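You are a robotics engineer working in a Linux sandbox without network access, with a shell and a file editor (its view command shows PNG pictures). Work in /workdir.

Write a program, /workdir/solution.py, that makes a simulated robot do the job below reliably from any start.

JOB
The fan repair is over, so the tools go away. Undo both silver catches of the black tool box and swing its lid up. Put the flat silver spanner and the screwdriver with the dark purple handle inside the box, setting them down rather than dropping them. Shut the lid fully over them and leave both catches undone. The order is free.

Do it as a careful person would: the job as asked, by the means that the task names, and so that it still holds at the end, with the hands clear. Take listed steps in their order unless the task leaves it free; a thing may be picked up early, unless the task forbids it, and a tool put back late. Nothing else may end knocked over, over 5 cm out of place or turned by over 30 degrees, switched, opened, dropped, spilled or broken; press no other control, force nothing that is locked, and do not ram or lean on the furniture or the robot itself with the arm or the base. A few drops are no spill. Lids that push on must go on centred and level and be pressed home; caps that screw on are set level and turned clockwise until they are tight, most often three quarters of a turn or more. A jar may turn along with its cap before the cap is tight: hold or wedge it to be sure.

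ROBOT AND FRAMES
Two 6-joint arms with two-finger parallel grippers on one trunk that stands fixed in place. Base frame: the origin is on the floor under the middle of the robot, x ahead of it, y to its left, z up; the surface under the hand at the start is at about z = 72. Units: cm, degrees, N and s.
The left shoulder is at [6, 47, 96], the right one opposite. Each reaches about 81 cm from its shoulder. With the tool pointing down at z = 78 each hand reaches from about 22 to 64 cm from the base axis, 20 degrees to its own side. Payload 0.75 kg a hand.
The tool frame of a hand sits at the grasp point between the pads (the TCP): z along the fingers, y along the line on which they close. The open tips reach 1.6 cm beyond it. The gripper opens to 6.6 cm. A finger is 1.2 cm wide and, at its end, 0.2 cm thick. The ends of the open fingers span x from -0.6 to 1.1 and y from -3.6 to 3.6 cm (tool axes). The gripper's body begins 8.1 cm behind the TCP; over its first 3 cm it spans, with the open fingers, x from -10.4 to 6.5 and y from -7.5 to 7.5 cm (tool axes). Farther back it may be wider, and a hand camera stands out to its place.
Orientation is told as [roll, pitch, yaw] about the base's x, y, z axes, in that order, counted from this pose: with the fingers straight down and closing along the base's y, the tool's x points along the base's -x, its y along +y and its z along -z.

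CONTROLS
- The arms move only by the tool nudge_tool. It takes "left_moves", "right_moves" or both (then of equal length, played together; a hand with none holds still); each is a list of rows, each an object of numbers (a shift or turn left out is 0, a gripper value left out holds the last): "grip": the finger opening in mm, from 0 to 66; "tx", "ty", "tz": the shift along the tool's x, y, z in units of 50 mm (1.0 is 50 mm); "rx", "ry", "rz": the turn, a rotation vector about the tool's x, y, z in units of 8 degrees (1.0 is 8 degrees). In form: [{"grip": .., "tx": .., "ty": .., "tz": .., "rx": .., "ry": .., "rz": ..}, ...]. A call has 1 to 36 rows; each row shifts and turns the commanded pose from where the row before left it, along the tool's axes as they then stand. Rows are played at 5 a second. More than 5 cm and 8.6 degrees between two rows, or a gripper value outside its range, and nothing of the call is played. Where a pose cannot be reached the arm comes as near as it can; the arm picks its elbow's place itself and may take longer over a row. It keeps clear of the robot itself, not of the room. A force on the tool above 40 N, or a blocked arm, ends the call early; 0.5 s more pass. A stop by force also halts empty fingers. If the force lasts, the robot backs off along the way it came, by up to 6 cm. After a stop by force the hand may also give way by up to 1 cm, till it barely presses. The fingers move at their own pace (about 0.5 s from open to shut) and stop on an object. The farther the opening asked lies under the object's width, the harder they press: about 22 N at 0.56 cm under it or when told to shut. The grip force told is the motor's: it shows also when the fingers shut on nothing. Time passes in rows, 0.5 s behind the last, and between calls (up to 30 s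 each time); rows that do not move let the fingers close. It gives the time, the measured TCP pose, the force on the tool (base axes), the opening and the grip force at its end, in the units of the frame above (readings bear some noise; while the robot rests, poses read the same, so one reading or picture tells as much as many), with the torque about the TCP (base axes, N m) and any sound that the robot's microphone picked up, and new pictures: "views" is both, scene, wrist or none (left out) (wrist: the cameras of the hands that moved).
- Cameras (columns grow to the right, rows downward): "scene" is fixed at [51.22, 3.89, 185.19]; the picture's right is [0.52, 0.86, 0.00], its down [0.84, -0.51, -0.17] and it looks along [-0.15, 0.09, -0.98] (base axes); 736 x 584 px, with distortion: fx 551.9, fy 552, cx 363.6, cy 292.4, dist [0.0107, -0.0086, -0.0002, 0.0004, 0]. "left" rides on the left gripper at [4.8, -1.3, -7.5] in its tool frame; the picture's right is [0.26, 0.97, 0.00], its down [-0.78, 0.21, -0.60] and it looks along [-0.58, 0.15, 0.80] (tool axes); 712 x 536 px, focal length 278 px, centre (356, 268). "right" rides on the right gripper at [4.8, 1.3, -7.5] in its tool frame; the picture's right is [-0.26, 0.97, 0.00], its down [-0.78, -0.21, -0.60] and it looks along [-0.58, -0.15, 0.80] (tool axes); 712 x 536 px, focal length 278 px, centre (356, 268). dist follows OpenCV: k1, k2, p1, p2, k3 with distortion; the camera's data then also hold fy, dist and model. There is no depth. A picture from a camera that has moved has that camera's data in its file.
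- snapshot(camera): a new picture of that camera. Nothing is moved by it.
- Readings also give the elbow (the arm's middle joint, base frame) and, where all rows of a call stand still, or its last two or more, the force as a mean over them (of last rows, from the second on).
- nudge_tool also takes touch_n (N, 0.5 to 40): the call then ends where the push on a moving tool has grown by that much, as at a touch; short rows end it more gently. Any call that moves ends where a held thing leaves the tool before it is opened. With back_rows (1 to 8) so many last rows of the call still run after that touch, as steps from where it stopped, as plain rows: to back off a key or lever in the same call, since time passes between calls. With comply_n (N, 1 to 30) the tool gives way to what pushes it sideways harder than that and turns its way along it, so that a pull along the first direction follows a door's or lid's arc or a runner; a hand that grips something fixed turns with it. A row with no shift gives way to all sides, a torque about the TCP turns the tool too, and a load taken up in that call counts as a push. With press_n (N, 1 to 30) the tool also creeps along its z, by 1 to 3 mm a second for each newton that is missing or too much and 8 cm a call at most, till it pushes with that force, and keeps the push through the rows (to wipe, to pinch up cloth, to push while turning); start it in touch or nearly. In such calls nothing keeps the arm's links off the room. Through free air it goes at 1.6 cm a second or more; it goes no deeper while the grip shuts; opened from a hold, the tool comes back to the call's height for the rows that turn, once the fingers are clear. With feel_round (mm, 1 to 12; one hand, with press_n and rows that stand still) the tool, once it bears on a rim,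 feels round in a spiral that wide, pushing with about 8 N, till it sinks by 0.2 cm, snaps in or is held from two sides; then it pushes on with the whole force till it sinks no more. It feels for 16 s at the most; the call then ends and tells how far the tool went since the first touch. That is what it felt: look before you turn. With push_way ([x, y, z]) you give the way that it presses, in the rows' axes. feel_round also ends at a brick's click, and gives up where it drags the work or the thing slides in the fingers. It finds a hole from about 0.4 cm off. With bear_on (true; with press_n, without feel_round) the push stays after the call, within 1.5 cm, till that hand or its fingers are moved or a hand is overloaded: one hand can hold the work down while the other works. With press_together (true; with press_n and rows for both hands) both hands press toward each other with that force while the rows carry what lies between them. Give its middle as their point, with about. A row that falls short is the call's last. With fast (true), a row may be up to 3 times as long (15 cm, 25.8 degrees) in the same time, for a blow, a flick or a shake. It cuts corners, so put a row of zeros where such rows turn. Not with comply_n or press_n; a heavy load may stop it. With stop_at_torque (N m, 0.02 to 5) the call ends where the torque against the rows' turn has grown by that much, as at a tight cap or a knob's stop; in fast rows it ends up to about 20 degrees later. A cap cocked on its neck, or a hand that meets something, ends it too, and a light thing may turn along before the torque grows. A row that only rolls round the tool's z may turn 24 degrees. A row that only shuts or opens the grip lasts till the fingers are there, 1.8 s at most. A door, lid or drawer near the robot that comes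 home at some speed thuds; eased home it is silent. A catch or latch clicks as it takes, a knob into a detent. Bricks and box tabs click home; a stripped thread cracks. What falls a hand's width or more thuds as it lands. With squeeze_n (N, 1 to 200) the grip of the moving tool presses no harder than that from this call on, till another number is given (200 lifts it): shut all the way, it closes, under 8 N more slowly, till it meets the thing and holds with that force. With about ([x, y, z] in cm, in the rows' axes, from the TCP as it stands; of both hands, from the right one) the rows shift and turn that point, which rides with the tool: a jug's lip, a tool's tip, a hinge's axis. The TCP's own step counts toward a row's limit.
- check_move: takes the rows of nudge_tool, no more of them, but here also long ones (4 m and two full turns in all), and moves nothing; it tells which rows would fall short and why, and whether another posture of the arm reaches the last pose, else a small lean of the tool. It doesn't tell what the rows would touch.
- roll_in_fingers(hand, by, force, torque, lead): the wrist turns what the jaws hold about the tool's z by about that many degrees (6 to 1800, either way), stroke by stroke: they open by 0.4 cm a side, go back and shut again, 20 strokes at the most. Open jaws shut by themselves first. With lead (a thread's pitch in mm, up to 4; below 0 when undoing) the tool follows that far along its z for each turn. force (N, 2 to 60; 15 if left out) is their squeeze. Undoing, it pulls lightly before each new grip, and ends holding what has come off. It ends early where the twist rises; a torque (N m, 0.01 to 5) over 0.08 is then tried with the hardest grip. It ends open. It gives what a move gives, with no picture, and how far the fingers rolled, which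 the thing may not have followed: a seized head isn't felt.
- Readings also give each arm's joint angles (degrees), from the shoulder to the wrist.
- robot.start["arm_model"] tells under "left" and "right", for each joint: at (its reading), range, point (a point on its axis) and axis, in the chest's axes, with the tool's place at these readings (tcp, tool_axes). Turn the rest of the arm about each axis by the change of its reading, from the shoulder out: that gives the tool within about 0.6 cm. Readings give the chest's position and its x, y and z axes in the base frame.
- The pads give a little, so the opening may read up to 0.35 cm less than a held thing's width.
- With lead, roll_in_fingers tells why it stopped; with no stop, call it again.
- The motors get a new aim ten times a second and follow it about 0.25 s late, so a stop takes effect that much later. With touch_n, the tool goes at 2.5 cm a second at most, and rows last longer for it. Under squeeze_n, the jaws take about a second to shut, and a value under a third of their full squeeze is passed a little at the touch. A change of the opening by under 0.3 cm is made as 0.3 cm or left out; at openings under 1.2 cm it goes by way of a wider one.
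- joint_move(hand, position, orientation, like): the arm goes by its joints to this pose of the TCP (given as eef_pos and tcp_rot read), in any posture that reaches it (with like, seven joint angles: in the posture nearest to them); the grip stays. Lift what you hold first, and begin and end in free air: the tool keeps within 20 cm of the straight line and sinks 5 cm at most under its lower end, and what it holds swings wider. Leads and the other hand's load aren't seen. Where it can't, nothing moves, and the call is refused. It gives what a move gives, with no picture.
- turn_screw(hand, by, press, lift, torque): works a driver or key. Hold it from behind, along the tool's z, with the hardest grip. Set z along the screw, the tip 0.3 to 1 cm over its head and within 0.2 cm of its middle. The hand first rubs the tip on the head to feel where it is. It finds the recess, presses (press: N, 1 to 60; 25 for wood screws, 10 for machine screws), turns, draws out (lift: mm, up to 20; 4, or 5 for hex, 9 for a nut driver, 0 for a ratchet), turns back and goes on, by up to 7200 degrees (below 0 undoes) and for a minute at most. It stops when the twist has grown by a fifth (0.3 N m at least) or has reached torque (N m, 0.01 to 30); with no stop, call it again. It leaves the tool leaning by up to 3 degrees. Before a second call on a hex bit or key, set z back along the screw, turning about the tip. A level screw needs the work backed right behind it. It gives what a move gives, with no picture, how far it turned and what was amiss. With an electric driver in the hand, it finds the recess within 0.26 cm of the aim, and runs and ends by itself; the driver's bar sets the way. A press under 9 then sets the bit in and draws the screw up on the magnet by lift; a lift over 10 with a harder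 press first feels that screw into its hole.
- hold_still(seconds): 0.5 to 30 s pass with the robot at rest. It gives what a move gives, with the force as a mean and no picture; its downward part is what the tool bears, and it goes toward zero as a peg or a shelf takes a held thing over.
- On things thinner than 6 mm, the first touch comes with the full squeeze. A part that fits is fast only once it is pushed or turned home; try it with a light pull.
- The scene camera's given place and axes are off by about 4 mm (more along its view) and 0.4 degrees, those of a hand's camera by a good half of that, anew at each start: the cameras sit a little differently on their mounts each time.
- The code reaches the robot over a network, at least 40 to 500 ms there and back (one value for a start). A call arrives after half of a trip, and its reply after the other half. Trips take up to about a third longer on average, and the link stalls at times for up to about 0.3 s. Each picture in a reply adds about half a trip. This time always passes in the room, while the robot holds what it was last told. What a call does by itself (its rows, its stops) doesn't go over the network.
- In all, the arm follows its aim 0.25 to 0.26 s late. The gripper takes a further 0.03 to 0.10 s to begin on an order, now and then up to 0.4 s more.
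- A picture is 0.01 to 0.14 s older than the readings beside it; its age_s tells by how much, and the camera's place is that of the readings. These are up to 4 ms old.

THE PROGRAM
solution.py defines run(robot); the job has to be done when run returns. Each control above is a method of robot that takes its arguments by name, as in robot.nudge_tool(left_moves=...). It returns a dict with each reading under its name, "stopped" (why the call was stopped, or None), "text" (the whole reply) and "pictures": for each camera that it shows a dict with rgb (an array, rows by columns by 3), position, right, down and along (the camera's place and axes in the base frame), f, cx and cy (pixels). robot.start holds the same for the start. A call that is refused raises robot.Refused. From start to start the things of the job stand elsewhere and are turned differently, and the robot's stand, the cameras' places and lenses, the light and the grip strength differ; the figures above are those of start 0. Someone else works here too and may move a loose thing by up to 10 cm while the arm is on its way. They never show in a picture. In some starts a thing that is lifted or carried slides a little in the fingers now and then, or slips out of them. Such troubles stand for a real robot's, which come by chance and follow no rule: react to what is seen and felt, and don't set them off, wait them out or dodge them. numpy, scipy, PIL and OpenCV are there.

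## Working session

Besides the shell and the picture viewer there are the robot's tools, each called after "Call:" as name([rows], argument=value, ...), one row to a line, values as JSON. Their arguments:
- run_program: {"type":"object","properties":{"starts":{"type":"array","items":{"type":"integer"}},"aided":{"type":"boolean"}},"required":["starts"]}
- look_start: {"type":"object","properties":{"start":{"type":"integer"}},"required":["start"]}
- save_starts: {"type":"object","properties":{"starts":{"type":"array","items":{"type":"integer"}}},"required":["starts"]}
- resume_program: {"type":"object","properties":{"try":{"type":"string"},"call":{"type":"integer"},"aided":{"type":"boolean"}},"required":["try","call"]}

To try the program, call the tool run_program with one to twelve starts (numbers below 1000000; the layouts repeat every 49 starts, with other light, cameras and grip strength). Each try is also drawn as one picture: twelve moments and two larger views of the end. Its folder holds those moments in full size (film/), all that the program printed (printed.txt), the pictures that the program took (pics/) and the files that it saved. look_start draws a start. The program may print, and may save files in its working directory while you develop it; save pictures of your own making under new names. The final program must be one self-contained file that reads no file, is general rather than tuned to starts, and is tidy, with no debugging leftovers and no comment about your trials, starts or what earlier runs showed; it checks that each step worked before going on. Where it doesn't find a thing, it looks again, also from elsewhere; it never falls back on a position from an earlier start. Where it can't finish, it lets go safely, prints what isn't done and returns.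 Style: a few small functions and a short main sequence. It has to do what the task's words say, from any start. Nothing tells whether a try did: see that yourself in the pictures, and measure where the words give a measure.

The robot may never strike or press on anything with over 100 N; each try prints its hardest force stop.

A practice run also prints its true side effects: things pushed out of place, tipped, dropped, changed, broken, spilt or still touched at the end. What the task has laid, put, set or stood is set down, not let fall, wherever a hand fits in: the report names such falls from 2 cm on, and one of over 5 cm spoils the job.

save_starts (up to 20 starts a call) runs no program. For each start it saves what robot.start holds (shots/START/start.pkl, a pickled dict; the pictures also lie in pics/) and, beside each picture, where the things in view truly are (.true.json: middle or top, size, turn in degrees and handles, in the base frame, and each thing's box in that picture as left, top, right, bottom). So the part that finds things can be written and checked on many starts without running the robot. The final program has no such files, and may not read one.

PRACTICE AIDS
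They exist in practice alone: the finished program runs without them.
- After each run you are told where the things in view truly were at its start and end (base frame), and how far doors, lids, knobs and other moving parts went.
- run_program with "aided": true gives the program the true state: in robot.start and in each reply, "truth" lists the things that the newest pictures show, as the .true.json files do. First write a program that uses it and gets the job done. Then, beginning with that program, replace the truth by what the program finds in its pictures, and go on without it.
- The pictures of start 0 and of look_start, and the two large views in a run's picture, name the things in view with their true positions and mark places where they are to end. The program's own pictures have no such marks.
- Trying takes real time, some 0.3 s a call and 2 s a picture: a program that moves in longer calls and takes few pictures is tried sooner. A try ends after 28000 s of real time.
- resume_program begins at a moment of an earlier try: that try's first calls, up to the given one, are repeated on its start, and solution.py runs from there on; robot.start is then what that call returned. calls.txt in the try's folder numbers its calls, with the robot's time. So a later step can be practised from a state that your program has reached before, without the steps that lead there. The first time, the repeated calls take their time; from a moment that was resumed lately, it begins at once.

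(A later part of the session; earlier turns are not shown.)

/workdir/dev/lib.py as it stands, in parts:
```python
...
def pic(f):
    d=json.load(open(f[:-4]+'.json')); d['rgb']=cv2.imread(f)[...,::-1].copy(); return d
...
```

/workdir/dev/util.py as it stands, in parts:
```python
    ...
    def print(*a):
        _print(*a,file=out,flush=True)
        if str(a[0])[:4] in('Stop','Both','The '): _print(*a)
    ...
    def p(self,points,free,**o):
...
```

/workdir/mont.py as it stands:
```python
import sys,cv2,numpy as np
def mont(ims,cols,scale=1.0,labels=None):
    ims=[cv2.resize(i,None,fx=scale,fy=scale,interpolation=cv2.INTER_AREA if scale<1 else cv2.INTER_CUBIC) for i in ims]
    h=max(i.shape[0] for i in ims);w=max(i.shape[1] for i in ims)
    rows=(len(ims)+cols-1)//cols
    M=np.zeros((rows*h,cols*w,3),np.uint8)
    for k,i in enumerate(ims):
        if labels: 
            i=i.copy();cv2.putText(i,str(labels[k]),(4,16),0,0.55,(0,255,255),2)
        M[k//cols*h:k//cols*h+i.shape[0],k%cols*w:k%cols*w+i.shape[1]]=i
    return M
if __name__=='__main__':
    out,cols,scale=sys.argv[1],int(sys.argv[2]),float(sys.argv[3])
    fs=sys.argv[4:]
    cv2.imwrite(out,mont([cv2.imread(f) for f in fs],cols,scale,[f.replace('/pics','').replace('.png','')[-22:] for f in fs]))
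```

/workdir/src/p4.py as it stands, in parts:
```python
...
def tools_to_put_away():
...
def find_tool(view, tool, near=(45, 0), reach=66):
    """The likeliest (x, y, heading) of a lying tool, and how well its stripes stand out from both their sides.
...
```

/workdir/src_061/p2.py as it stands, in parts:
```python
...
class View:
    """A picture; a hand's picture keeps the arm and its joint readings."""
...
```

```bash
cd /workdir; cat src/p1.py src/p2.py
```

```text
"""Put the spanner and the screwdriver away in the tool box. Units: cm and degrees."""
import copy
import itertools

import cv2
import numpy as np
from scipy.ndimage import distance_transform_edt, map_coordinates
from scipy.spatial.transform import Rotation

X, Y, Z = 0, 1, 2
TABLE = 72.0


class Unfinished(Exception):
    """A step of the job could not be done."""


# ---------------------------------------------------------------- geometry

def shift(x=0.0, y=0.0, z=0.0):
    """Translations as 4x4 matrices; the arguments broadcast."""
    offset = np.stack(np.broadcast_arrays(x, y, z), -1)
    pose = np.tile(np.eye(4), offset.shape[:-1] + (1, 1))
    pose[..., :3, 3] = offset
    return pose


def rot(axis, angle):
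    """Rotations about X, Y or Z as 4x4 matrices."""
    i, j = (axis + 1) % 3, (axis + 2) % 3
    pose = np.tile(np.eye(4), np.shape(angle) + (1, 1))
    pose[..., i, i] = pose[..., j, j] = np.cos(np.radians(angle))
    pose[..., j, i] = np.sin(np.radians(angle))
    pose[..., i, j] = -pose[..., j, i]
    return pose


def small_pose(values):
    return shift(*values[:3]) @ rot(X, values[3]) @ rot(Y, values[4]) @ rot(Z, values[5])


def place(pose, points):
    """Points (n, 3) of a frame, seen from outside it."""
    return np.asarray(points, float) @ np.swapaxes(pose[..., :3, :3], -1, -2) + pose[..., None, :3, 3]


def unit(vectors):
    return vectors / np.linalg.norm(vectors, axis=-1, keepdims=True)


def angle_of(y, x):
    return np.degrees(np.arctan2(y, x))


def wrapped(angle):
    return (angle + 180) % 360 - 180


def step_size(step):
    """Length of a motion in cm, 2.5 degrees of turn counting as 1 cm."""
    turn = np.degrees(np.arccos(np.clip((np.trace(step, axis1=-2, axis2=-1) - 2) / 2, -1, 1)))
    return np.maximum(np.linalg.norm(step[..., :3, 3], axis=-1), turn / 2.5)


def fraction(step, share):
    part = shift(*share * step[:3, 3])
    part[:3, :3] = Rotation.from_rotvec(share * Rotation.from_matrix(step[:3, :3]).as_rotvec()).as_matrix()
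    return part


def resampled(points, lengths):
    """Evenly spaced points on a polyline, at most one unit of the given segment lengths apart."""
    along = np.r_[0, np.cumsum(lengths + 1e-6)]
    stops = np.linspace(0, along[-1], int(along[-1]) + 2)
    return np.stack([np.interp(stops, along, column) for column in points.T], -1)


def grid(*axes):
    """All combinations of the given values, one flat array per axis."""
    return [a.ravel() for a in np.meshgrid(*axes, indexing="ij")]


def choices(*axes):
    """Like grid, as columns that broadcast against the steps of a path."""
    return [column[:, None] for column in grid(*axes)]


inverse = np.linalg.inv

# ---------------------------------------------------------------- the arms

LOWEST = np.array([-45, -55, 27, -168, 12, -168])
HIGHEST = np.array([95, 66, 150, 168, 121, 168])
PARKED = np.array([-15, -20, 91, 0, 109, -15.0])
HAND_LENGTH, TIP = 19.97, 1.6


def link_poses(side, q):
    """Frames of the upper arm, the forearm and the tool; side is 1 (right) or -1 (left)."""
    q = np.moveaxis(np.asarray(q, float), -1, 0)
    upper = shift(6, -47 * side, 96) @ rot(Z, side * q[0]) @ rot(Y, q[1])
    fore = upper @ shift(5.95, 0, 30) @ rot(Y, q[2])
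    wrist = fore @ shift(z=30) @ rot(Z, side * q[3]) @ rot(Y, q[4]) @ rot(Z, side * q[5])
    return upper, fore, wrist @ shift(z=HAND_LENGTH)


def joints_for(side, tool):
    """Joint angles that give these tool poses; NaN where there are none."""
    x, y, z = np.moveaxis((tool @ shift(z=-HAND_LENGTH))[..., :3, 3] - [6, -47 * side, 96], -1, 0)
    upper, kink = np.hypot(5.95, 30), angle_of(5.95, 30)
    bend = np.arccos(np.clip((x * x + y * y + z * z - upper ** 2 - 900) / (60 * upper), -1, 1))
    waist, elbow = angle_of(y, x), np.degrees(bend) + kink
    shoulder = angle_of(np.hypot(x, y), z) - angle_of(30 * np.sin(bend), upper + 30 * np.cos(bend)) - kink
    rest = rot(Y, -shoulder - elbow) @ rot(Z, -waist) @ tool
    q = np.stack([side * waist, shoulder, elbow, side * angle_of(rest[..., 1, 2], rest[..., 0, 2]),
                  np.degrees(np.arccos(np.clip(rest[..., 2, 2], -1, 1))),
                  side * angle_of(rest[..., 2, 1], -rest[..., 2, 0])], -1)
    return np.where(((q >= LOWEST) & (q <= HIGHEST)).all(-1, keepdims=True), q, np.nan)


def gravity_load(q):
    """Rough gravity torque on each joint, in N m."""
    _, shoulder, elbow, roll, pitch, _ = np.moveaxis(np.radians(q), -1, 0)
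    fore = shoulder + elbow
    hand = np.sin(fore) * np.cos(pitch) + np.cos(fore) * np.cos(roll) * np.sin(pitch)
    at_elbow = 3.3 * np.sin(fore) + 0.65 * hand
    at_shoulder = at_elbow + 5.7 * np.sin(shoulder) + 1.1 * np.cos(shoulder)
    return at_shoulder[..., None] * np.eye(6)[1] + at_elbow[..., None] * np.eye(6)[2]


def servo_lag(q, way):
    """How far the command leads the joints while they move the given way (-1 to 1)."""
    load = gravity_load(q)
    return way * ([0.15, 0.5, 0.25, 0.25, 0.27, 0.18] + 0.09 * abs(load)) - load * [0, 0.22, 0.13, 0, 0, 0]


class Arm:
    """One arm, moved in true joint angles: reading errors and joint friction are made up for."""

    def __init__(self, robot, hand):
        self.robot, self.hand, self.side = robot, hand, 1 if hand == "right" else -1
        self.errors = np.zeros(14)      # joint offsets (6), sag (2), camera mount (6)
        self.reply, self.heard = robot.start, ""
        self.command, self.way = self.tool, np.zeros(6)
        self.grip, self.jams = 6.6, []      # jams: tool poses at which the hand met something unforeseen
        self.parted_at = None       # the tool pose after the last call that began with a thing in the hand

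    @property
    def reading(self):
        return np.delete(self.reply[self.hand + "_joint angles"], 2)

    @property
    def gap(self):
        return self.reply[self.hand + "_finger_gap"]

    @property
    def holding(self):
        return self.grip == 0 and self.gap > 0.12

    @property
    def joints(self):
        return self.corrected(self.reading, self.errors)

    @property
    def tool(self):
        return link_poses(self.side, self.joints)[2]

    @staticmethod
    def corrected(reading, errors):
        return reading + errors[:6] + gravity_load(reading) * np.r_[0, errors[6:8], 0, 0, 0]

    def as_read(self, q):
        return 2 * q - self.corrected(q, self.errors)

    def camera_pose(self, reading, errors):
        mount = shift(4.8, 1.3 * self.side, -7.5) @ rot(Z, 90 + 14.83 * self.side) @ rot(X, -36.65)
        return link_poses(self.side, self.corrected(reading, errors))[2] @ small_pose(errors[8:]) @ mount

    def follow(self, path, grips=None, pace=2.5, free=True, **options):
        """Go through joint waypoints, about pace cm a row. Tells whether the arm got through."""
        grips = np.r_[self.grip, np.broadcast_to(self.grip if grips is None else grips, len(path))]
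        points = np.c_[np.vstack([self.joints, path]), grips, np.pad(np.broadcast_to(pace, len(path)), (1, 0), "edge")]
        points = resampled(points, abs(np.diff(points, axis=0)).max(1) / 2)
        tools = link_poses(self.side, points[:, :6])[2]
        steps = np.maximum(step_size(inverse(tools[:-1]) @ tools[1:]), abs(np.diff(points, axis=0)).max(1) / 3)
        points = resampled(points, steps / points[1:, 7])
        for first in range(0, len(points) - 1, 32):
            if not self.play(points[first:first + 33], free, **(options if first + 33 >= len(points) else {})):
                return False
        return True

    def play(self, points, free, **options):
        """One call of the robot; in free air its reply also corrects the tracked command."""
        rows = []
        for before, point in zip(points, points[1:]):
            q = point[:6]
            self.way = np.clip(self.way + (q - before[:6]) / 0.12, -1, 1)
            goal = link_poses(self.side, self.as_read(q) + servo_lag(q, self.way))[2]
            step = inverse(self.command) @ goal
            step = fraction(step, min(1, 3.3 / (step_size(step) + 1e-9)))
            self.command = self.command @ step
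            turn = Rotation.from_matrix(step[:3, :3]).as_rotvec(degrees=True)
            values = np.r_[step[:3, 3] / 5, turn / 8, np.clip(10 * point[6], 0, 66)]
            rows.append(dict(zip(("tx", "ty", "tz", "rx", "ry", "rz", "grip"), values.tolist())))
        held, self.grip = self.holding, points[-1, 6]
        self.reply = self.robot.nudge_tool(**{self.hand + "_moves": rows + [{}] * 2}, **options)
        self.parted_at = self.tool if held else self.parted_at
        self.heard += "".join(line for line in self.reply["text"].splitlines() if "heard" in line)
        slip = inverse(self.command) @ link_poses(self.side, self.reading + servo_lag(self.reading, self.way))[2]
        if self.reply["stopped"] or step_size(slip) > 4:
            self.command, self.way = link_poses(self.side, self.reading)[2], np.zeros(6)
            return False
        if "out of reach" in self.reply["text"]:        # the remaining rows were not played
            self.command = self.command @ slip
        elif free:
            self.command = self.command @ fraction(slip, 0.8 * min(1, 1.5 / (step_size(slip) + 1e-9)))
        return True

    def short_of(self, q):
        """How far the fingertips are from their place at a joint pose."""
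        return np.linalg.norm((self.tool - link_poses(self.side, q)[2]) @ [0, 0, TIP, 1])

    def settle(self, q, within=0.12):
        """Home in on a joint pose in free air."""
        for _ in range(3):
            if self.short_of(q) > within:
                self.follow([q])


# ---------------------------------------------------------------- keeping clear

def hand_shape(gap, fingers=5):
    """Balls (x, y, z, radius) that cover the hand, in the tool frame; fewer finger sections leave out the tips."""
    balls = [(0, 0, z, 3.6) for z in (-13, -17, -20)] + [(5, 0, -8, 2.0), (-8, 0, -10.5, 2.6), (-7, 0, -13, 3.2)]
    balls += [(x, y, -9.8, 1.8) for x in (-1.2, 1.2) for y in (-5.9, -3, 0, 3, 5.9)]
    balls += [(x, j * y, z, 1.25) for x, y, z in ((-9.5, 1, -11), (-0.5, gap / 2 + 2.7, -8)) for j in (-1, 1)]
    sections = (8, 2.4, 3.3), (6, 2.4, 3.0), (3.5, 1.6, 1.9), (1.5, 0.8, 1.1), (0.15, 0.3, 0.6)
    for back, thick, half in sections[:fingers]:
        balls += [(0.2 + i * (half - thick / 2), j * (gap + thick) / 2, TIP - back, thick / 2)
                  for i in (-1, 1) for j in (-1, 1)]
    return np.array(balls)


def block(frame, low, high):
    """An obstacle: the inverse of its centre's pose, and its half sizes."""
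    low, high = np.array(low, float), np.array(high, float)
    return np.float32(inverse(frame @ shift(*(low + high) / 2))), np.float32((high - low)[:, None] / 2)


def distance(blocks, points):
    """Distance of points (..., n, 3) from the nearest obstacle."""
    columns = np.ascontiguousarray(points.reshape(-1, 3).T, np.float32)
    nearest = np.full(columns.shape[1], np.inf, np.float32)
    for to_block, half in blocks:
        out = abs(to_block[:3, :3] @ columns + to_block[:3, 3:]) - half
        nearest = np.minimum(nearest, np.sqrt((np.maximum(out, 0) ** 2).sum(0)) + np.minimum(out.max(0), 0))
    return nearest.reshape(points.shape[:-1])


def clearance(side, q, shape, blocks):
    """Least room between the obstacles and the arm with this hand shape; -9 out of reach."""
    _, fore, tool = link_poses(side, q)
    points = np.concatenate([place(tool, shape[:, :3]), place(fore, [(0, 0, z) for z in range(0, 30, 5)])], -2)
    return np.nan_to_num((distance(blocks, points) - np.r_[shape[:, 3], [3.8] * 6]).min(-1), nan=-9)


ROBOT = [block(np.eye(4), (-30, -60, 78), (18, 60, 83.5)), block(np.eye(4), (-25, -8, 78), (-8, 8, 200))]
WALLS = [block(np.eye(4), (-50, -120, 0), (150, -76, 200)), block(np.eye(4), (-50, 85, 0), (150, 120, 200))]


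def table_top(height=0.0):
    return [block(np.eye(4), (-50, -120, 0), (150, 120, TABLE + height))]


def route(side, start, goal, shape, blocks):
    """Joint waypoints to the goal that keep 3 cm of room, or as much as the ends have, or at need less."""
    rng, share = np.random.default_rng(0), np.linspace(0, 1, 33)[1:-1]
    weights = np.maximum(1 - abs(3 * share[:, None] - np.arange(4)), 0)
    at_start, at_goal = clearance(side, [start, goal], shape, blocks)
    near_ends = np.minimum(at_start + 12 * share, at_goal + 12 * (1 - share))
    for room, less in ((3, 0.3), (2.5, 0.8), (2, 1.2)):
        for spread in (0, 8, 16, 16, 30, 30, 45, 45):
            vias = np.array([2 * start + goal, start + 2 * goal]) / 3
            vias = vias + spread * (rng.normal(size=(150, 1, 6)) + 0.6 * rng.normal(size=(150, 2, 6)))
            vias = np.clip(vias[:150 if spread else 1], LOWEST, HIGHEST)
            ways = np.concatenate([np.tile(start, (len(vias), 1, 1)), vias, np.tile(goal, (len(vias), 1, 1))], 1)
            ways = ways[(clearance(side, weights @ ways, shape, blocks) >= np.minimum(room, near_ends) - less).all(1)]
            if len(ways):
                return ways[np.linalg.norm(np.diff(ways, axis=1), axis=2).sum(1).argmin(), 1:]
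        if start is not PARKED and goal is not PARKED:
            return np.vstack([route(side, start, PARKED, shape, blocks), route(side, PARKED, goal, shape, blocks)])
    raise Unfinished("there is no free way for an arm")


def travel(arm, goal, blocks, grip=None, load=(), **options):
    """Move through free air to a joint pose."""
    shape = np.vstack([hand_shape(arm.gap), hand_shape(arm.gap if grip is None else grip), *load])
    for pace in (2.5, 1.2, 1.2):
        if arm.follow(route(arm.side, arm.joints, goal, shape, blocks), grip, pace, **options):
            return
    raise Unfinished(f"the {arm.hand} arm is held up on its way")


def path_costs(arm, tools, shape, blocks, room=0.3):
    """How hard these tool paths (paths, poses, 4, 4) are on the arm; infinite where reach or room is lacking."""
    q = joints_for(arm.side, tools)
    strain = np.maximum(1 - np.minimum(q - LOWEST, HIGHEST - q) / [10, 10, 20, 20, 20, 20], 0).sum(-1).max(-1)
    jump = abs(np.diff(q, axis=1)).max((1, 2))
    costs = np.where(jump < 30, 2 * strain + jump / 30, np.inf)
    guard = clearance(arm.side, arm.as_read(q[jump < 30]), hand_shape(6.6), ROBOT)      # as the robot checks itself
    spare = np.minimum(clearance(arm.side, q[jump < 30], shape, blocks) - room, guard - 0.5).min(-1)
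    costs[jump < 30] += np.where(spare < 0, np.inf, np.maximum(1.5 - spare, 0) ** 2)
    for jam in arm.jams:
        costs += 6 * np.exp(-(step_size(inverse(jam) @ tools).min(-1) / 7) ** 2)
    return costs


def best_path(arms, tools, cost, shape, blocks):
    """The easiest of these tool paths as (cost, arm, joint path); no arm if none can be followed."""
    costs = cost + np.array([path_costs(arm, tools, shape, blocks) for arm in arms])
    hand, index = np.unravel_index(costs.argmin(), costs.shape)
    return costs.min(), arms[hand] if costs.min() < np.inf else None, joints_for(arms[hand].side, tools[index])
# ---------------------------------------------------------------- pictures

class View:
    """A picture; a hand's picture keeps the arm and its joint readings."""

    def __init__(self, picture, arm=None):
        self.arm, self.reading = arm, arm and arm.reading
        self.rgb = picture["rgb"]
        self.lens = np.array([[picture["f"], 0, picture["cx"] - 0.5],
                              [0, picture.get("fy", picture["f"]), picture["cy"] - 0.5], [0, 0, 1]])
        if "dist" in picture:
            self.rgb = cv2.undistort(self.rgb, self.lens, np.array(picture["dist"]))
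        self.told = shift(*picture["position"])
        self.told[:3, :3] = np.column_stack([picture["right"], picture["down"], picture["along"]])
        self.pose = arm.camera_pose(arm.reading, arm.errors) if arm else self.told
        self.logs = np.log(cv2.GaussianBlur(self.rgb.astype(np.float32), (0, 0), 0.7) + 4)
        self.warmth, self.light = self.logs[..., 0] - self.logs[..., 2], self.logs.mean(-1)

    def pixels(self, points):
        seen = place(inverse(self.pose), points) @ self.lens.T
        return seen[..., :2] / np.maximum(seen[..., 2:], 1e-3)

    def rays(self, pixels):
        return unit(np.c_[pixels, np.ones(len(pixels))] @ inverse(self.lens).T)

    def unhidden(self, pixels):
        """Which pixels the open fingers leave free."""
        return (pixels[..., 1] < 175) | (abs(pixels[..., 0] - 356) < 70) | (self.arm is None)

    def sample(self, image, pixels):
        """Values at these pixels; NaN outside the picture and on the fingers."""
        values = map_coordinates(image, [pixels[..., 1], pixels[..., 0]], order=1, cval=np.nan)
        return np.where(self.unhidden(pixels), values, np.nan)


def fit(misses, values, sigmas, tolerance, means):
    """Two robust Gauss-Newton steps; misses beyond the tolerance count less and less."""
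    for _ in range(2):
        now = misses(values)
        weights = 1 / np.hypot(tolerance, now) / np.sqrt(2)
        slopes = np.array([misses(values + 1e-3 * step) - now for step in np.diag(sigmas)]) * weights / 1e-3
        pull = slopes @ (weights * now) + (values - means) / sigmas
        values = values - sigmas * np.linalg.solve(slopes @ slopes.T + np.eye(len(values)), pull)
    return values


def turned(poses, vectors):
    return (poses[..., :3, :3] @ vectors[..., None])[..., 0]


def joined(parts):
    return [np.concatenate(column) for column in zip(*parts)]


# ---------------------------------------------------------------- finding the box

HINGE = shift(-10.7, 0, 84.4)       # in the box's frame: x out of its front, z the height
BODY_PROFILE = [(0.8, 72), (0.35, 84.3)]       # (inset from 40 x 21 cm, height)
LID_PROFILE = [(0, 84.4), (0.4, 88.5), (0.56, 89.1), (1.0, 89.54), (1.6, 89.7)]
OPEN_LID_PROFILE = np.add(LID_PROFILE, (0.25, 0))
SHUT, OPEN = 0, 105
CATCH_PIVOT, CATCH_SPACING = shift(10.7, 0, 82.3), 11.2


def flat_pose(values):
    return shift(values[0], values[1]) @ rot(Z, values[2])


def lid_swing(angle):
    """The motion of the lid in the box's frame."""
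    return HINGE @ rot(Y, -np.asarray(angle)) @ inverse(HINGE)


def catch_outline(count):
    """Points on the sides and tips of the undone catches, their edges' directions and outward normals."""
    out, left, ends = np.array([0.985, 0, -0.17]), np.array([0, 1.0, 0]), np.linspace(-0.8, 0.8, count // 3)
    rims = [(2.3 * out + 2.1 * left, out, left), (2.3 * out - 2.1 * left, out, -left), (4.65 * out, left, out)]
    return joined([(place(CATCH_PIVOT @ shift(y=side * CATCH_SPACING), [middle + end * edge]), [edge], [normal])
                   for side in (-1, 1) for middle, edge, normal in rims for end in ends])


def outline(eye, lid, count):
    """Points on the box's silhouette from an eye (box frame), their edges' directions and outward normals."""
    solids = [(0, BODY_PROFILE), (lid, OPEN_LID_PROFILE)] if lid else [(0, BODY_PROFILE[:1] + LID_PROFILE)]
    parts = []
    for swing, profile in solids:
        rings = place(lid_swing(swing), [[(i * (10.5 - inset), j * (20 - inset), z)
                                          for i, j in ((1, 1), (-1, 1), (-1, -1), (1, -1))] for inset, z in profile])
        starts, edges = rings.reshape(-1, 3), (np.roll(rings, 1, axis=1) - rings).reshape(-1, 3)
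        normals = unit(np.cross(starts - eye, edges))
        normals *= np.sign(normals @ (eye - starts.mean(0)))[:, None]
        outer = (normals @ (starts - eye).T).max(1) < 1e-6
        parts.append(joined([((starts + share * edges)[outer], edges[outer], normals[outer])
                             for share in np.linspace(0.14, 0.86, count)]))
    if lid:
        parts = [[column[((own[0] - eye) @ other[2].T).max(1) > 2] for column in own]
                 for own, other in (parts, parts[::-1])] + [catch_outline(count)]
    return joined(parts)


def find_edges(view, box, lid, reach):
    """Look across the outline for the step from box to background: points, directions and the rays that saw them."""
    points, edges, normals = outline(place(inverse(box), view.pose[None, :3, 3])[0], lid, 24)
    pixels = view.pixels(place(box, points))
    across = unit(view.pixels(place(box, points + 0.05 * normals)) - pixels)
    steps = np.arange(-reach - 1, reach + 1.1, 0.25)
    profile = view.sample(view.warmth + 0.3 * view.light, pixels[:, None] + steps[:, None] * across[:, None])
    rise = np.nan_to_num(profile[:, 8:] - profile[:, :-8])
    seen = rise.max(1) > 0.14
    return points[seen], edges[seen], view.rays(pixels + steps[4:-4][rise.argmax(1), None] * across)[seen]


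def edge_misses(cameras, points, edges, rays):
    """By how many pixels the rays pass the box's edges, for cameras in the box's frame."""
    return 278 * (unit(np.cross(turned(cameras, rays), edges)) * unit(points - cameras[..., :3, 3])).sum(1)


def find_box(view, lid, near, spread, turn):
    """The box as (x, y, heading) around a guess in a scene picture, and the share of its outline that shows."""
    x, y = grid(near[0] + np.arange(-spread, spread + 1), near[1] + np.arange(-spread, spread + 1))
    best = (-np.inf,)
    for heading in near[2] + np.arange(-turn, turn + 1, 3):
        eye = place(inverse(flat_pose((*near[:2], heading))), view.pose[None, :3, 3])[0]
        points, _, normals = outline(eye, lid, 6)
        outside, inside = (view.sample(view.warmth + 0.3 * view.light,
                                       view.pixels(place(flat_pose((x, y, heading)), points + out * normals)))
                           for out in (0.9, -0.9))
        steps = np.clip((outside - inside) / 0.35, -0.3, 1)
        scores = np.nansum(steps, 1) / len(points)
        top = scores.argmax()
        best = max(best, (scores[top], x[top], y[top], heading, np.nanmean(steps[top])))
    box = np.array(best[1:4], float)
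    for reach in (9, 6, 4, 2, 2):
        found = find_edges(view, flat_pose(box), lid, reach)
        found = [column[found[0][:, Z] > TABLE + 1] for column in found]    # the walls mirror the table at their foot
        box = fit(lambda at: edge_misses(inverse(flat_pose(at)) @ view.pose, *found), box, np.ones(3), reach / 8, box)
    return box, best[4]


def lid_top(view, box):
    """Log brightness of the place where the top of the shut lid lies."""
    return top_view(view, flat_pose(box) @ shift(z=89.7), 17)[..., round(9 / CELL):-round(9 / CELL)].mean(0)


def catch_looks(view, box):
    """Log brightness of the places where the undone catches stand out; one row for each catch."""
    side, x, y, z = grid([-1, 1], np.arange(12.5, 15.1, 0.5), np.arange(-1, 1.1, 0.5), [81.7])
    spots = place(flat_pose(box), np.c_[x, y + side * CATCH_SPACING, z])
    return view.sample(view.light, view.pixels(spots)).reshape(2, -1)


def catch_shine(views, box):
    """How much more silver the places of the shut catches' tabs look than the places on both sides of them."""
    shines = [0.0]
    for view, y in itertools.product(views, (-CATCH_SPACING, CATCH_SPACING)):
        spots = place(flat_pose(box), [(11.4, y + aside, 86.4) for aside in (0, -4, 4)])
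        if unit(view.pose[:3, 3] - spots[0]) @ flat_pose(box)[:3, X] > -0.3:
            shine = silver(*(view.sample(view.logs[..., channel], view.pixels(spots)) for channel in range(3)))
            shines.append(shine[0] - shine[1:].max())
    return np.nanmean(shines)


# ---------------------------------------------------------------- calibration

ARM_SIGMAS = np.r_[1, 0.6, 0.6, 4, 1.5, 2, 0.04, 0.1, [0.25] * 3, [0.3] * 3]
SCENE_SIGMAS = np.r_[0.4, 0.4, 1.2, [0.4] * 3]
# In pixels: the misses tolerated, and how far the box's edges are sought in the hands' pictures.
FIT_STAGES = (12, 0), (6, 0), (3, 0), (1.5, 0), (0.8, 0), (4, 16), (2, 8), (1, 4), (0.6, 2.5), (0.5, 2.5)


def features(view):
    """SIFT features as rays and descriptors."""
    grey = (255 * (cv2.cvtColor(view.rgb, cv2.COLOR_RGB2GRAY) / 255) ** 0.6).astype(np.uint8)
    spots, looks = cv2.SIFT_create(2000, contrastThreshold=0.012).detectAndCompute(grey, None)
    pixels = np.array([spot.pt for spot in spots]) - 0.25
    keep = view.unhidden(pixels)
    return view.rays(pixels[keep]), np.sqrt(looks / looks.sum(1, keepdims=True))[keep]


def matches(views):
    """Pairs of rays to the same spot: first views, their rays, second views, their rays."""
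    found, poses, pairs = [features(view) for view in views], np.array([view.pose for view in views]), []
    for i, j in zip(*np.triu_indices(len(views), 1)):
        gaps = np.sqrt(np.maximum(2 - 2 * found[i][1] @ found[j][1].T, 0))
        best, two = gaps.argmin(1), np.partition(gaps, 1, axis=1)
        sure = (two[:, 0] < 0.78 * two[:, 1]) & (gaps.argmin(0)[best] == np.arange(len(best)))
        pair = np.full(sure.sum(), i), found[i][0][sure], np.full(sure.sum(), j), found[j][0][best[sure]]
        near = abs(ray_misses(poses, *pair)) < 50
        pairs.append([column[near & (near.sum() >= 8)] for column in pair])
    return joined(pairs)


def ray_misses(poses, i, first, j, second):
    """By how many pixels matched rays pass each other."""
    base, first, second = unit(poses[i, :3, 3] - poses[j, :3, 3]), turned(poses[i], first), turned(poses[j], second)
    across = np.cross(base, first), np.cross(base, second)
    return 278 * (across[0] * second).sum(1) / np.sqrt((across[0] ** 2 + across[1] ** 2).sum(1))


def calibrate(arms, views, scene, box):
    """Fit both arms' errors, the scene camera's and the box's place to all pictures.

    The views come arm by arm. Gives the scene camera's pose, the box and the median miss in pixels."""
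    readings = [np.reshape([view.reading for view in views if view.arm is arm], (-1, 6)) for arm in arms]
    pairs, views = matches(views), views + [scene]

    def cameras(values):
        hands = [arm.camera_pose(*known) for arm, *known in zip(arms, readings, values[:28].reshape(2, 14))]
        return np.concatenate(hands + [[scene.told @ small_pose(values[28:34])]])

    def misses(values):
        poses = cameras(values)
        in_box = inverse(flat_pose(values[34:])) @ poses
        return np.r_[ray_misses(poses, *pairs), edge_misses(in_box[seen_by], *edges)]

    values = means = np.r_[np.zeros(34), box]
    for tolerance, reach in FIT_STAGES:
        for view, pose in zip(views, cameras(values)):
            view.pose = pose
        found = [find_edges(view, flat_pose(values[34:]), SHUT, reach) for view in (views if reach else [scene])]
        edges = joined(found)
        seen_by = np.repeat(np.arange(-len(found), 0), [len(part[0]) for part in found])
        values = fit(misses, values, np.r_[ARM_SIGMAS, ARM_SIGMAS, SCENE_SIGMAS, 2, 2, 2], tolerance, means)
    arms[0].errors, arms[1].errors = values[:28].reshape(2, 14)
    for view, pose in zip(views, cameras(values)):
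        view.pose = pose
    return values[34:], np.median(abs(misses(values)))
```

```bash
cd /workdir; P=runs/065_start20405/pics; python mont.py v/m.png 4 0.45 $P/048_scene.png $P/049_right.png $P/053_left.png $P/056_right.png $(ls $P/*.png | sort -t/ -k4 -n | awk -F/ '{split($4,a,"_"); if (a[1]+0>56 && a[1]+0<125) print}' | head -16); cat src/p3.py
```

```text
# ---------------------------------------------------------------- paths at the box

DOWN = rot(Y, 180)
PAD = shift(0.25, 0, TIP)       # the middle between the fingertips' ends


def box_blocks(box, lid, undone=()):
    """The box's walls, its catches, and its lid with the lip and the handle, as obstacles."""
    blocks = [block(box @ rot(Z, turn), (out - 0.6, -half, TABLE), (out, half, 84.3))
              for turn, out, half in ((0, 10.2, 19.7), (90, 19.7, 10.2), (180, 10.2, 19.7), (270, 19.7, 10.2))]
    for side in (-1, 1):
        far_corner = (15.6, 1.9, 82.5) if side in undone else (12.3, 1.9, 86.5)
        blocks.append(block(box @ shift(y=side * CATCH_SPACING), (10.5, -1.9, 80), far_corner))
    if lid is not None:
        blocks += [block(box @ lid_swing(lid), (-10.2, -19.8, 84.4), (10.2, 19.8, 89.7)),
                   block(box @ lid_swing(lid), (10.2, -13, 84.4), (11.2, 13, 86.5)),
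                   block(box @ lid_swing(lid), (-1.1, -8, 89.7), (1.1, 8, 91.7))]
    return blocks


def keyframes(*rows):
    """The columns of a table of key poses, with steps put in between."""
    return resampled(np.array(rows, float), np.full(len(rows) - 1, 2.0 - 1e-3)).T


# Key places of the fingertips at a catch: out from its pivot, up from it, and how far the hand has straightened.
CATCH_KEYS = np.transpose([(1.2, 8.5, 0), (0.3, 6.6, 0), (-0.1, 5.3, 0), (-0.1, 4.3, 0), (0.2, 3.2, 0), (1.5, 2.7, 0.3),
                           (2.7, 1.9, 0.6), (3.6, 0.5, 1), (3.9, -1.3, 1), (4.1, 1.5, 1), (4.1, 5, 1), (3.5, 9, 1)])


def catch_paths(box, side):
    """Shut fingertips slide down the lid behind a catch's tab and lever it out and down."""
    out, up, late = CATCH_KEYS
    tilt, more, last_lean, roll, twist = choices(range(-30, 31, 10), [0, 4, 8], [-5, 0, 5, 12], [90, -90], [-30, 0, 30])
    lean = (4 + abs(tilt) / 5 + more) * (1 - late) + last_lean * late
    tips = box @ CATCH_PIVOT @ shift(out, side * CATCH_SPACING, up) @ rot(X, tilt) @ rot(Y, lean)
    cost = abs(tilt) / 30 + (8 - more) / 4 + (12 - last_lean) / 20 + abs(twist) / 60
    return tips @ rot(Z, roll + late * twist) @ DOWN @ inverse(PAD), cost.ravel()


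# Key poses of the lower fingertip at the lid's front edge:
# lid angle, distance out from the edge and up from it, depth under it, the hand's turn against the lid, finger gap.
LIFT_BY_LIP = [(0, 4, -0.7, 0, -15, 6.6), (0, -0.2, -0.7, 0, -15, 6.6), (1, -0.2, 0, 0, -22, 6.6),
               (5, -0.3, 0, 0, -28, 6.6)]
SWING_BY_RIM = [(8, -0.3, 0, 1.2, -18, 6.6), (15, -0.3, 0, 1.8, -10, 6.6), (27, -0.3, 0, 2, 5, 6.6),
                (40, -0.1, 0, 2, 22, 6.6), (50, 0.1, 0, 2, 35, 5), (52, 0.5, 1, 2, 42, 0), (57, 0.4, 0.55, 2, 55, 0),
                (62, 0.3, 0.2, 2, 70, 0), *[(angle, -0.1, 0, 2.2, 84, 0) for angle in (67, 80, 92, 104)],
                (104, -2.1, 0, 2.2, 84, 4), (104, -2.1, 0, -3.5, 84, 4)]
LOWER_BY_LIP = [(4, -0.2, 0, 0, -23, 6.6), (1, 0, 0, 0, -22, 6.6), (0, 0.4, -0.3, 0, -20, 6.6),
                (0, 4, -0.3, 0, -20, 6.6)]
RIM_KEYS = {OPEN: keyframes(*LIFT_BY_LIP, *SWING_BY_RIM), SHUT: keyframes(*SWING_BY_RIM[::-1], *LOWER_BY_LIP)}
HANDLE_ANGLES = {OPEN: np.linspace(0, 103, 21), SHUT: np.linspace(103, 0, 21)}


def rim_paths(box, goal):
    """One finger carries the lid by its lip, then by its rim; near upright the jaws pinch its front wall.

    The open lid may be pinched less deep, as the box may have shifted away since it was opened."""
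    angle, out, up, depth, turn, gap = RIM_KEYS[goal]
    yaws, shies = np.arange(-45, 46, 15), [0] if goal == OPEN else [0, 0.6, 1.2]
    yaw, last_yaw, spot, roll, shy = choices(yaws, yaws, [-15, -7, 0, 7, 15], [0, 180], shies)
    cost = abs(yaw) / 45 + abs(last_yaw) / 90 + abs(spot) / 10 + 3 * shy
    depth = depth - shy * np.interp(angle, (80, 104), (0, 1))
    yaw = yaw + (last_yaw - yaw) * np.minimum(angle / 63, 1)
    along = spot * np.interp(angle, (25, 49), (0, 1))
    touch = box @ lid_swing(angle) @ shift(10.5 + out, along, 84.4 + up) @ rot(Y, turn)
    tips = touch @ shift(0.6 * abs(np.sin(np.radians(yaw))) - depth, 0, gap / 2) @ rot(Z, yaw)
    return tips @ rot(Y, -90) @ rot(Z, 90 + roll) @ inverse(PAD), cost.ravel()


def handle_paths(box, motions):
    """The jaws come down on the carry handle, take it through the motions (box frame) and draw back."""
    tilt, lean, spot, roll = choices(range(-50, 51, 5), range(0, 21, 5), range(-4, 5, 2), [90, -90])
    cost = abs(tilt) / 100 + lean / 15 + abs(spot) / 20
    back = np.r_[4, np.zeros(len(motions)), 4]
    motions = np.concatenate([motions[:1], motions, motions[-1:]])
    sink = 1.1 - 0.6 * abs(np.sin(np.radians(tilt))) - lean / 50
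    grasp = box @ motions @ shift(0, spot, 91.2) @ rot(Y, lean) @ shift(z=-sink)
    return grasp @ rot(X, tilt) @ shift(z=back) @ rot(Z, roll) @ DOWN @ inverse(PAD), cost.ravel()


def fork_paths(box, goal):
    """The open jaws straddle the carry handle, twist against it and so slide the box to the goal."""
    share, twist, back = keyframes((0, 60, 5), (0, 60, 0), (0, 33, 0), (0.5, 33, 0), (1, 33, 0), (1, 60, 0), (1, 60, 5))
    tilt, spot, roll = choices(np.arange(-40, 41, 10), [-2, 0, 2], [0, 180])
    way = 1 if goal[2] > box[2] else -1
    boxes = flat_pose((box + share[:, None] * (goal - box)).T)
    fork = boxes @ shift(0, spot, 91.2) @ rot(Z, -way * twist) @ rot(Y, tilt)
    tips = fork @ shift(z=back + abs(tilt) / 200 - 1.1)
    return tips @ rot(Z, roll) @ DOWN @ inverse(PAD), (abs(tilt) / 40 + abs(spot) / 4).ravel()


def viewpoints(arm, target, blocks, spread, slant, nearest, farthest):
    """Joint poses in free air whose camera sees a place near the target (x, y, z) past the fingers."""
    least, most = (-spread, -spread, 0, 0, nearest, 0), (spread, spread, 360, 1, farthest, 360)
    x, y, around, aslant, away, roll = np.random.default_rng(1).uniform(least, most, (6000, 6)).T
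    cameras = shift(*target) @ shift(x, y) @ rot(Z, around) @ rot(Y, 180 - slant * aslant ** 0.5) @ shift(z=-away)
    mount = inverse(arm.tool) @ arm.camera_pose(arm.reading, arm.errors)
    q = joints_for(arm.side, cameras @ rot(Z, roll) @ rot(X, -22) @ inverse(mount))
    return q[clearance(arm.side, q, hand_shape(6.6), blocks) > 2.5]


def lookouts(arm, box, blocks, count=10):
    """A short tour of varied viewpoints round the box."""
    q = viewpoints(arm, (*box[:2], 89), blocks, 10, 60, 24, 42)
    q = q[q[:, 2] > 42][:4 * count]
    if len(q) < count:
        return []
    gaps = np.linalg.norm((q[:, None] - q) / [0.6, 0.8, 1, 1.2, 1, 2.5], axis=2)
    chosen = [np.linalg.norm(q - arm.joints, axis=1).argmin()]
    while len(chosen) < count:
        chosen.append(gaps[chosen].min(0).argmax())
    tour = [chosen.pop(0)]
    while chosen:
        tour.append(chosen.pop(np.linalg.norm(q[chosen] - q[tour[-1]], axis=1).argmin()))
    return q[tour]
```

View /workdir/v/m.png

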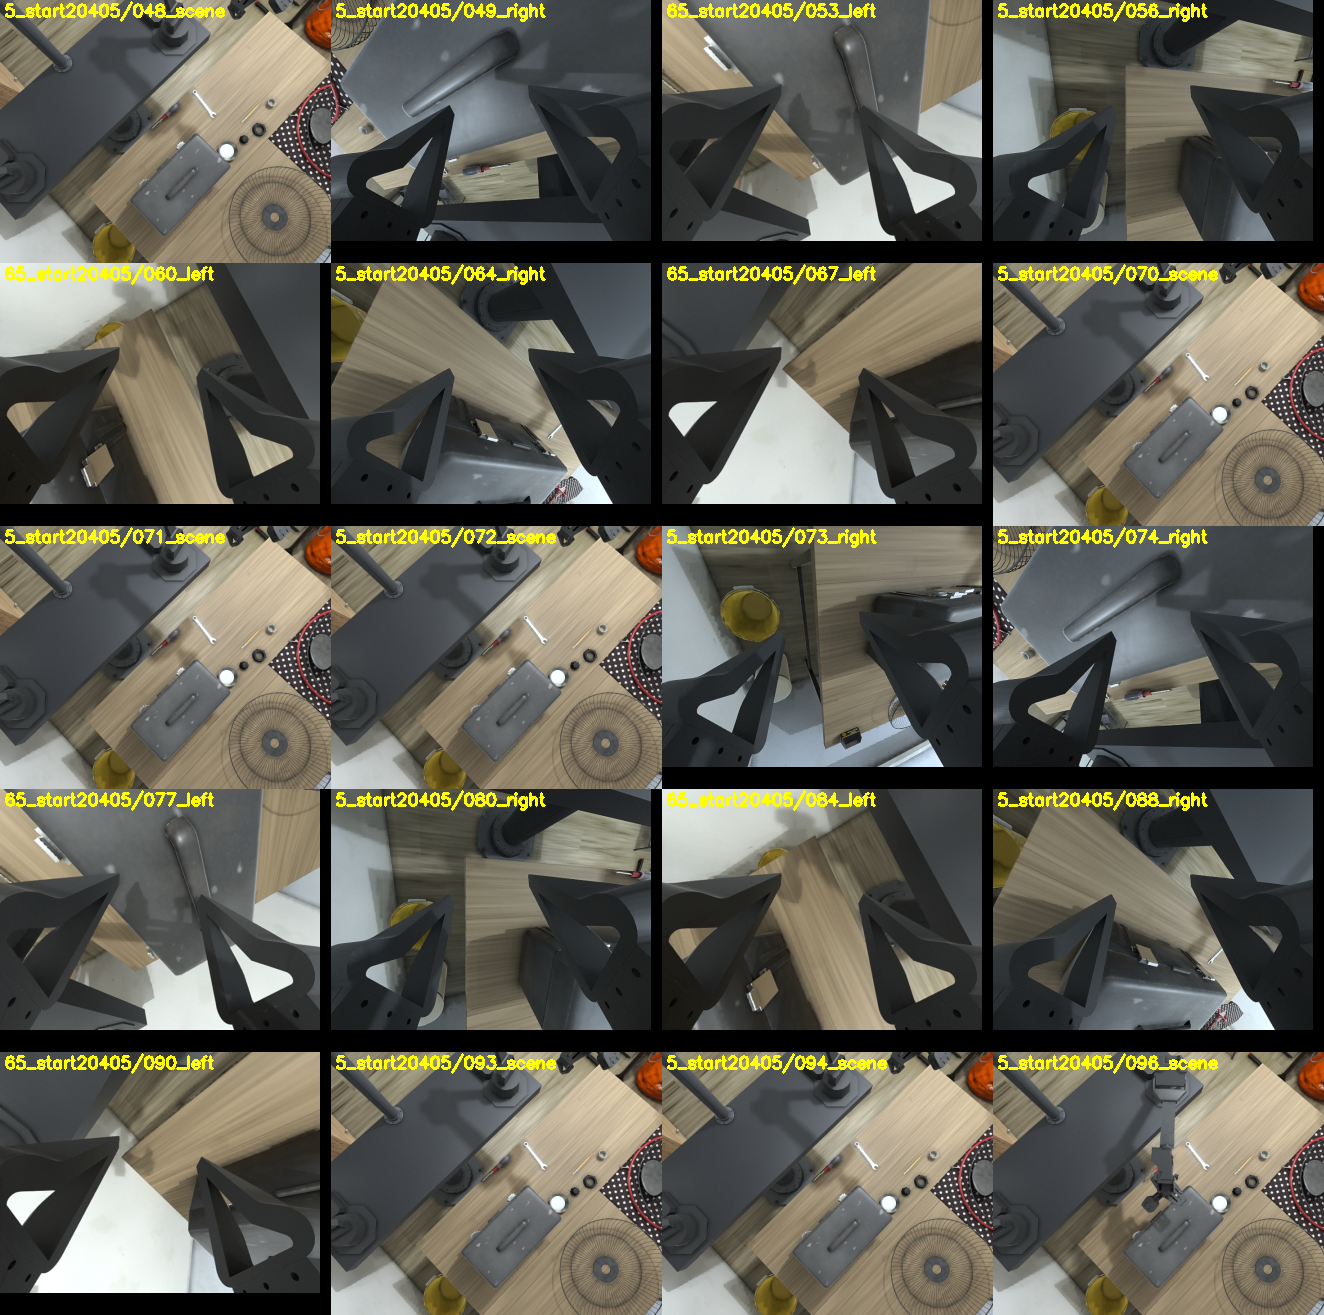

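```bash
cd /workdir; cat > /tmp/d2.py <<'E'
exec(open('/workdir/dev/lib.py').read())
import glob
from multiprocessing import Pool
def num(f): return int(f.split('/')[-1].split('_')[0])
def job(run):
    fs=sorted(glob.glob(run+'/pics/*_scene.png'), key=num)
    if len(fs)<6: return None
    out=[]
    for f in (fs[2],fs[-1]):
        v=View(pic(f)); sp,sd=tools_to_put_away()
        out+= [find_tool(v,sp), find_tool(v,sd)]
    return run,out
runs=sorted(r for k in ('056','057','058','059','060','061','062','065') for r in glob.glob(f'/workdir/runs/{k}_start*'))
print(len(runs), os.cpu_count())
with Pool(4) as p:
    for r in p.imap(job,runs):
        if r: print(r[0].split('/')[-1].ljust(18), *[f"{o[1]:.2f} {np.round(o[0]).astype(int) if o[0] is not None else None}".ljust(22) for o in r[1]], flush=True)
E
OMP_NUM_THREADS=1 timeout 280 python /tmp/d2.py
```

```text
69 2
056_start43        0.61 [ 40  35 336]     0.59 [ 35   9 144]     0.26 [56 17  0]        0.03 [ 61  21 291]    
056_start48        0.82 [ 43  23 204]     0.71 [ 34   6 261]     0.23 [ 41 -25 309]     0.03 [ 42 -21 126]    
057_start103       0.78 [ 38  31 147]     0.67 [ 30   9 258]     0.21 [ 41 -26 153]     0.37 [69 61 96]       
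057_start173       0.94 [43 23 33]        0.76 [ 28 -15  66]     0.22 [23 45 87]        0.00 None             
057_start229       0.99 [ 51  27 261]     0.74 [ 35  -3 270]     0.26 [ 26  18 273]     0.00 None             
057_start43        0.61 [ 40  35 336]     0.59 [ 35   9 144]     0.27 [56 17  0]        0.04 [ 61  21 285]    
057_start45        1.25 [ 34  28 153]     0.74 [25 10 57]        0.29 [19 49 90]        0.04 [ 50  41 138]    
057_start48        0.82 [ 43  23 204]     0.71 [ 34   6 261]     0.30 [49  5  0]        0.02 [17 25 51]       
058_start48        0.24 [ 18  30 252]     0.42 [ 44 -24 300]     0.22 [ 57  -8 120]     0.46 [ 44 -24 300]    
059_start299       1.08 [ 38  31 147]     0.58 [ 30  10 255]     0.25 [50  9  3]        0.02 [ 18 -49  60]    
059_start311       0.73 [ 38  25 138]     0.71 [ 39  -7 249]     0.28 [48  9 21]        0.04 [66 38 78]       
059_start314       1.09 [ 62  19 276]     0.75 [ 30  -6 213]     0.20 [ 56 -31 135]     0.03 [ 18 -44 264]    
059_start315       0.72 [ 37  36 171]     0.60 [ 29  17 267]     0.22 [ 53  22 177]     0.05 [ 58  54 240]    
059_start320       0.94 [42 24 33]        0.86 [ 27 -15  66]     0.19 [ 58  13 111]     0.03 [ 64  17 306]    
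059_start321       1.26 [37 23  0]        0.79 [ 25  -2 261]     0.25 [ 46   9 354]     0.02 [ 34   0 225]    
059_start335       1.17 [ 36  33 150]     0.62 [ 35  -4 267]     0.40 [45  5 12]        0.05 [ 59  49 237]    
059_start338       1.18 [46 22 60]        0.85 [ 24 -10 270]     0.21 [ 35  -6 210]     0.37 [69 56 93]       
059_start339       0.94 [ 34  29 333]     0.41 [25 12 57]        0.25 [37  1  3]        0.34 [65 57 93]       
059_start340       0.93 [35 29 12]        0.70 [ 33   2 246]     0.24 [26 25 96]        0.03 [ 43 -11 150]    
059_start341       0.99 [ 44  20 114]     0.83 [31 -5 81]        0.19 [ 39  -3 330]     0.09 [ 70  36 201]    
059_start342       0.90 [ 43  23 204]     0.77 [ 33   6 264]     0.21 [41  1 27]        0.00 None             
060_start349       0.88 [ 28  28 216]     0.65 [ 24   2 273]     0.27 [ 51   8 168]     0.07 [ 69  51 258]    
060_start355       0.34 [ 26  26 267]     0.42 [ 27   3 108]     0.24 [21 41 87]        0.06 [ 70  43 168]    
060_start359       1.03 [ 29  35 231]     0.63 [29 11 84]        0.22 [ 55  13 219]     0.15 [ 70  52 267]    
060_start366       0.92 [ 48  22 324]     0.66 [ 31 -15 255]     0.22 [ 44 -27 339]     0.00 None             
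060_start367       0.94 [ 36  30 279]     0.65 [ 21  -8 267]     0.87 [ 36  30 282]     0.65 [ 21  -8 267]    
060_start368       1.19 [42 22 93]        0.60 [ 31   7 111]     0.27 [ 42   4 207]     0.06 [66 45 78]       
060_start372       0.97 [ 44  43 102]     0.60 [26 18 90]        0.28 [ 47  26 177]     0.05 [70 61 99]       
060_start373       0.70 [ 47  42 102]     0.71 [36  6 72]        0.70 [ 47  42 102]     0.84 [57 -7 90]       
060_start376       0.90 [ 50  26 261]     0.88 [ 35  -4 273]     0.19 [ 43 -25 156]     0.00 None             
060_start379       0.91 [ 33  25 270]     0.72 [33  4 75]        0.23 [42 13 33]        0.02 [ 42 -26 231]    
060_start382       0.72 [38 41 90]        0.60 [ 37  13 102]     0.25 [43 13 30]        0.04 [ 60  57 231]    
060_start386       0.76 [ 40  35 336]     0.58 [ 35   9 141]     0.29 [ 42  11 207]     0.06 [66 44 78]       
061_start195974    1.00 [ 49  22 144]     0.67 [ 32 -16 255]     0.27 [40  1 36]        0.05 [ 60  44 243]    
061_start205638    1.06 [ 28  29 132]     0.57 [ 30  11 270]     0.30 [48 17  0]        0.03 [ 32   6 228]    
061_start287888    0.65 [ 38  35 156]     0.51 [ 33  13 246]     0.25 [ 50  12 180]     0.04 [ 39   1 231]    
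061_start316494    0.95 [31 32 33]        0.68 [26  4 72]        0.33 [18 45 90]        0.10 [ 69  49 297]    
061_start367       0.95 [ 36  30 102]     0.65 [ 21  -8 267]     0.20 [ 58   6 159]     0.37 [ 67  58 153]    
061_start373       0.70 [ 47  42 282]     0.71 [36  6 72]        0.26 [56 20  0]        0.06 [67 45 75]       
061_start463553    0.95 [ 37  35 156]     0.48 [ 32  13 246]     0.30 [ 58  22 330]     0.30 [70 61 99]       
061_start482260    0.81 [ 29  31 147]     0.33 [ 31   4 273]     0.27 [46 17  0]        0.09 [ 69  45 300]    
061_start632414    0.82 [64 20 96]        0.70 [ 32  -5 213]     0.16 [ 59 -30 129]     0.05 [ 18 -47 318]    
061_start691743    1.39 [ 32  27 354]     0.76 [ 30  -8 243]     0.25 [ 57  22 297]     0.02 [ 36 -42 231]    
061_start693182    0.76 [ 39  33 342]     0.55 [ 28  17 318]     0.23 [50 22  0]        0.07 [ 70  57 264]    
061_start83089     0.84 [ 29  30 132]     0.44 [ 30  11 270]     0.35 [34 12 24]        0.04 [ 62  46 210]    
062_start157647    1.07 [33 38 90]        0.62 [ 33   0 264]     0.25 [ 48  15 357]     0.03 [ 18 -49  60]    
062_start185748    0.84 [ 41  26 177]     0.76 [ 27  -3 252]     0.36 [37 11  9]        0.08 [ 68  56 240]    
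062_start208339    1.36 [ 36  32 330]     0.65 [28  5 93]        0.45 [42  2 15]        0.09 [ 70  41 138]    
062_start30958     1.15 [38 41 90]        0.56 [ 37  13 102]     0.43 [ 44  14 201]     0.06 [68 47 75]       
062_start349897    0.84 [ 29  37 267]     0.77 [ 33  -2 285]     0.27 [ 51  15 183]     0.06 [ 70  47 249]    
062_start382755    0.97 [ 28  36 231]     0.60 [27 12 84]        0.25 [56 17 81]        0.08 [ 69  57 264]    
062_start483735    0.94 [ 33  32 207]     0.50 [ 28  11 198]     0.18 [ 35 -32 153]     0.38 [ 68  57 153]    
062_start510621    0.90 [ 36  34 150]     0.76 [ 36  -3 267]     0.32 [56  8  0]        0.04 [ 46 -20 123]    
062_start539035    0.83 [ 33  27 225]     0.73 [ 36  -8 270]     0.20 [52  1  0]        0.08 [ 67  36 204]    
062_start67691     0.93 [43 28 48]        0.85 [ 28  -4 120]     0.36 [ 19 -43  93]     0.13 [ 62  41 198]    
062_start877028    0.89 [42 25 33]        0.80 [ 27 -14  66]     0.21 [ 60 -34  39]     0.27 [ 70  56 129]    
062_start911492    0.69 [ 40  36 159]     0.51 [ 35   9 141]     0.24 [ 26  46 267]     0.05 [67 45 78]       
065_start157647    1.08 [33 38 90]        0.62 [ 33   0 264]     0.25 [ 49  15 357]     0.03 [ 18 -49  60]    
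065_start181847    0.83 [ 37  36 150]     0.54 [ 31  17 102]     0.26 [ 50  19 186]     0.05 [67 45 75]       
065_start18765     0.97 [ 43  21 114]     0.75 [31 -5 81]        0.24 [ 35  -2 201]     0.04 [ 18 -55  45]    
065_start192606    0.92 [33 26 90]        0.61 [34  4 75]        0.27 [43 14 24]        0.09 [ 67  46 186]    
065_start20405     0.40 [ 39  36 351]     0.50 [ 30  17 267]     0.40 [ 39  36 351]     0.03 [67 44 69]       
065_start270198    0.68 [26 27 84]        0.57 [ 27   4 108]     0.21 [56 15 72]        0.04 [ 55  42 150]    
065_start428555    0.58 [ 34  45 336]     0.47 [ 33  26 114]     0.23 [ 47  12 174]     0.03 [18 20 51]       
065_start534034    1.07 [ 35  56 246]     0.61 [26 28 66]        0.19 [37 11  6]        0.12 [ 63  62 201]    
065_start631801    1.07 [45 22 60]        0.72 [ 24 -10 270]     0.21 [ 34  -4 231]     0.06 [61 35 75]       
065_start74676     1.03 [ 35  32 234]     0.76 [ 27  -8 270]     0.23 [44  7  0]        0.04 [52 10 21]       
065_start76782     1.21 [ 42  22 204]     0.70 [ 33   5 261]     0.29 [ 21  42 267]     0.08 [ 70  42 207]    
065_start892223    0.84 [ 33  44 189]     0.49 [27 25 72]        0.39 [ 40  12 183]     0.08 [ 69  54 258]    
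```

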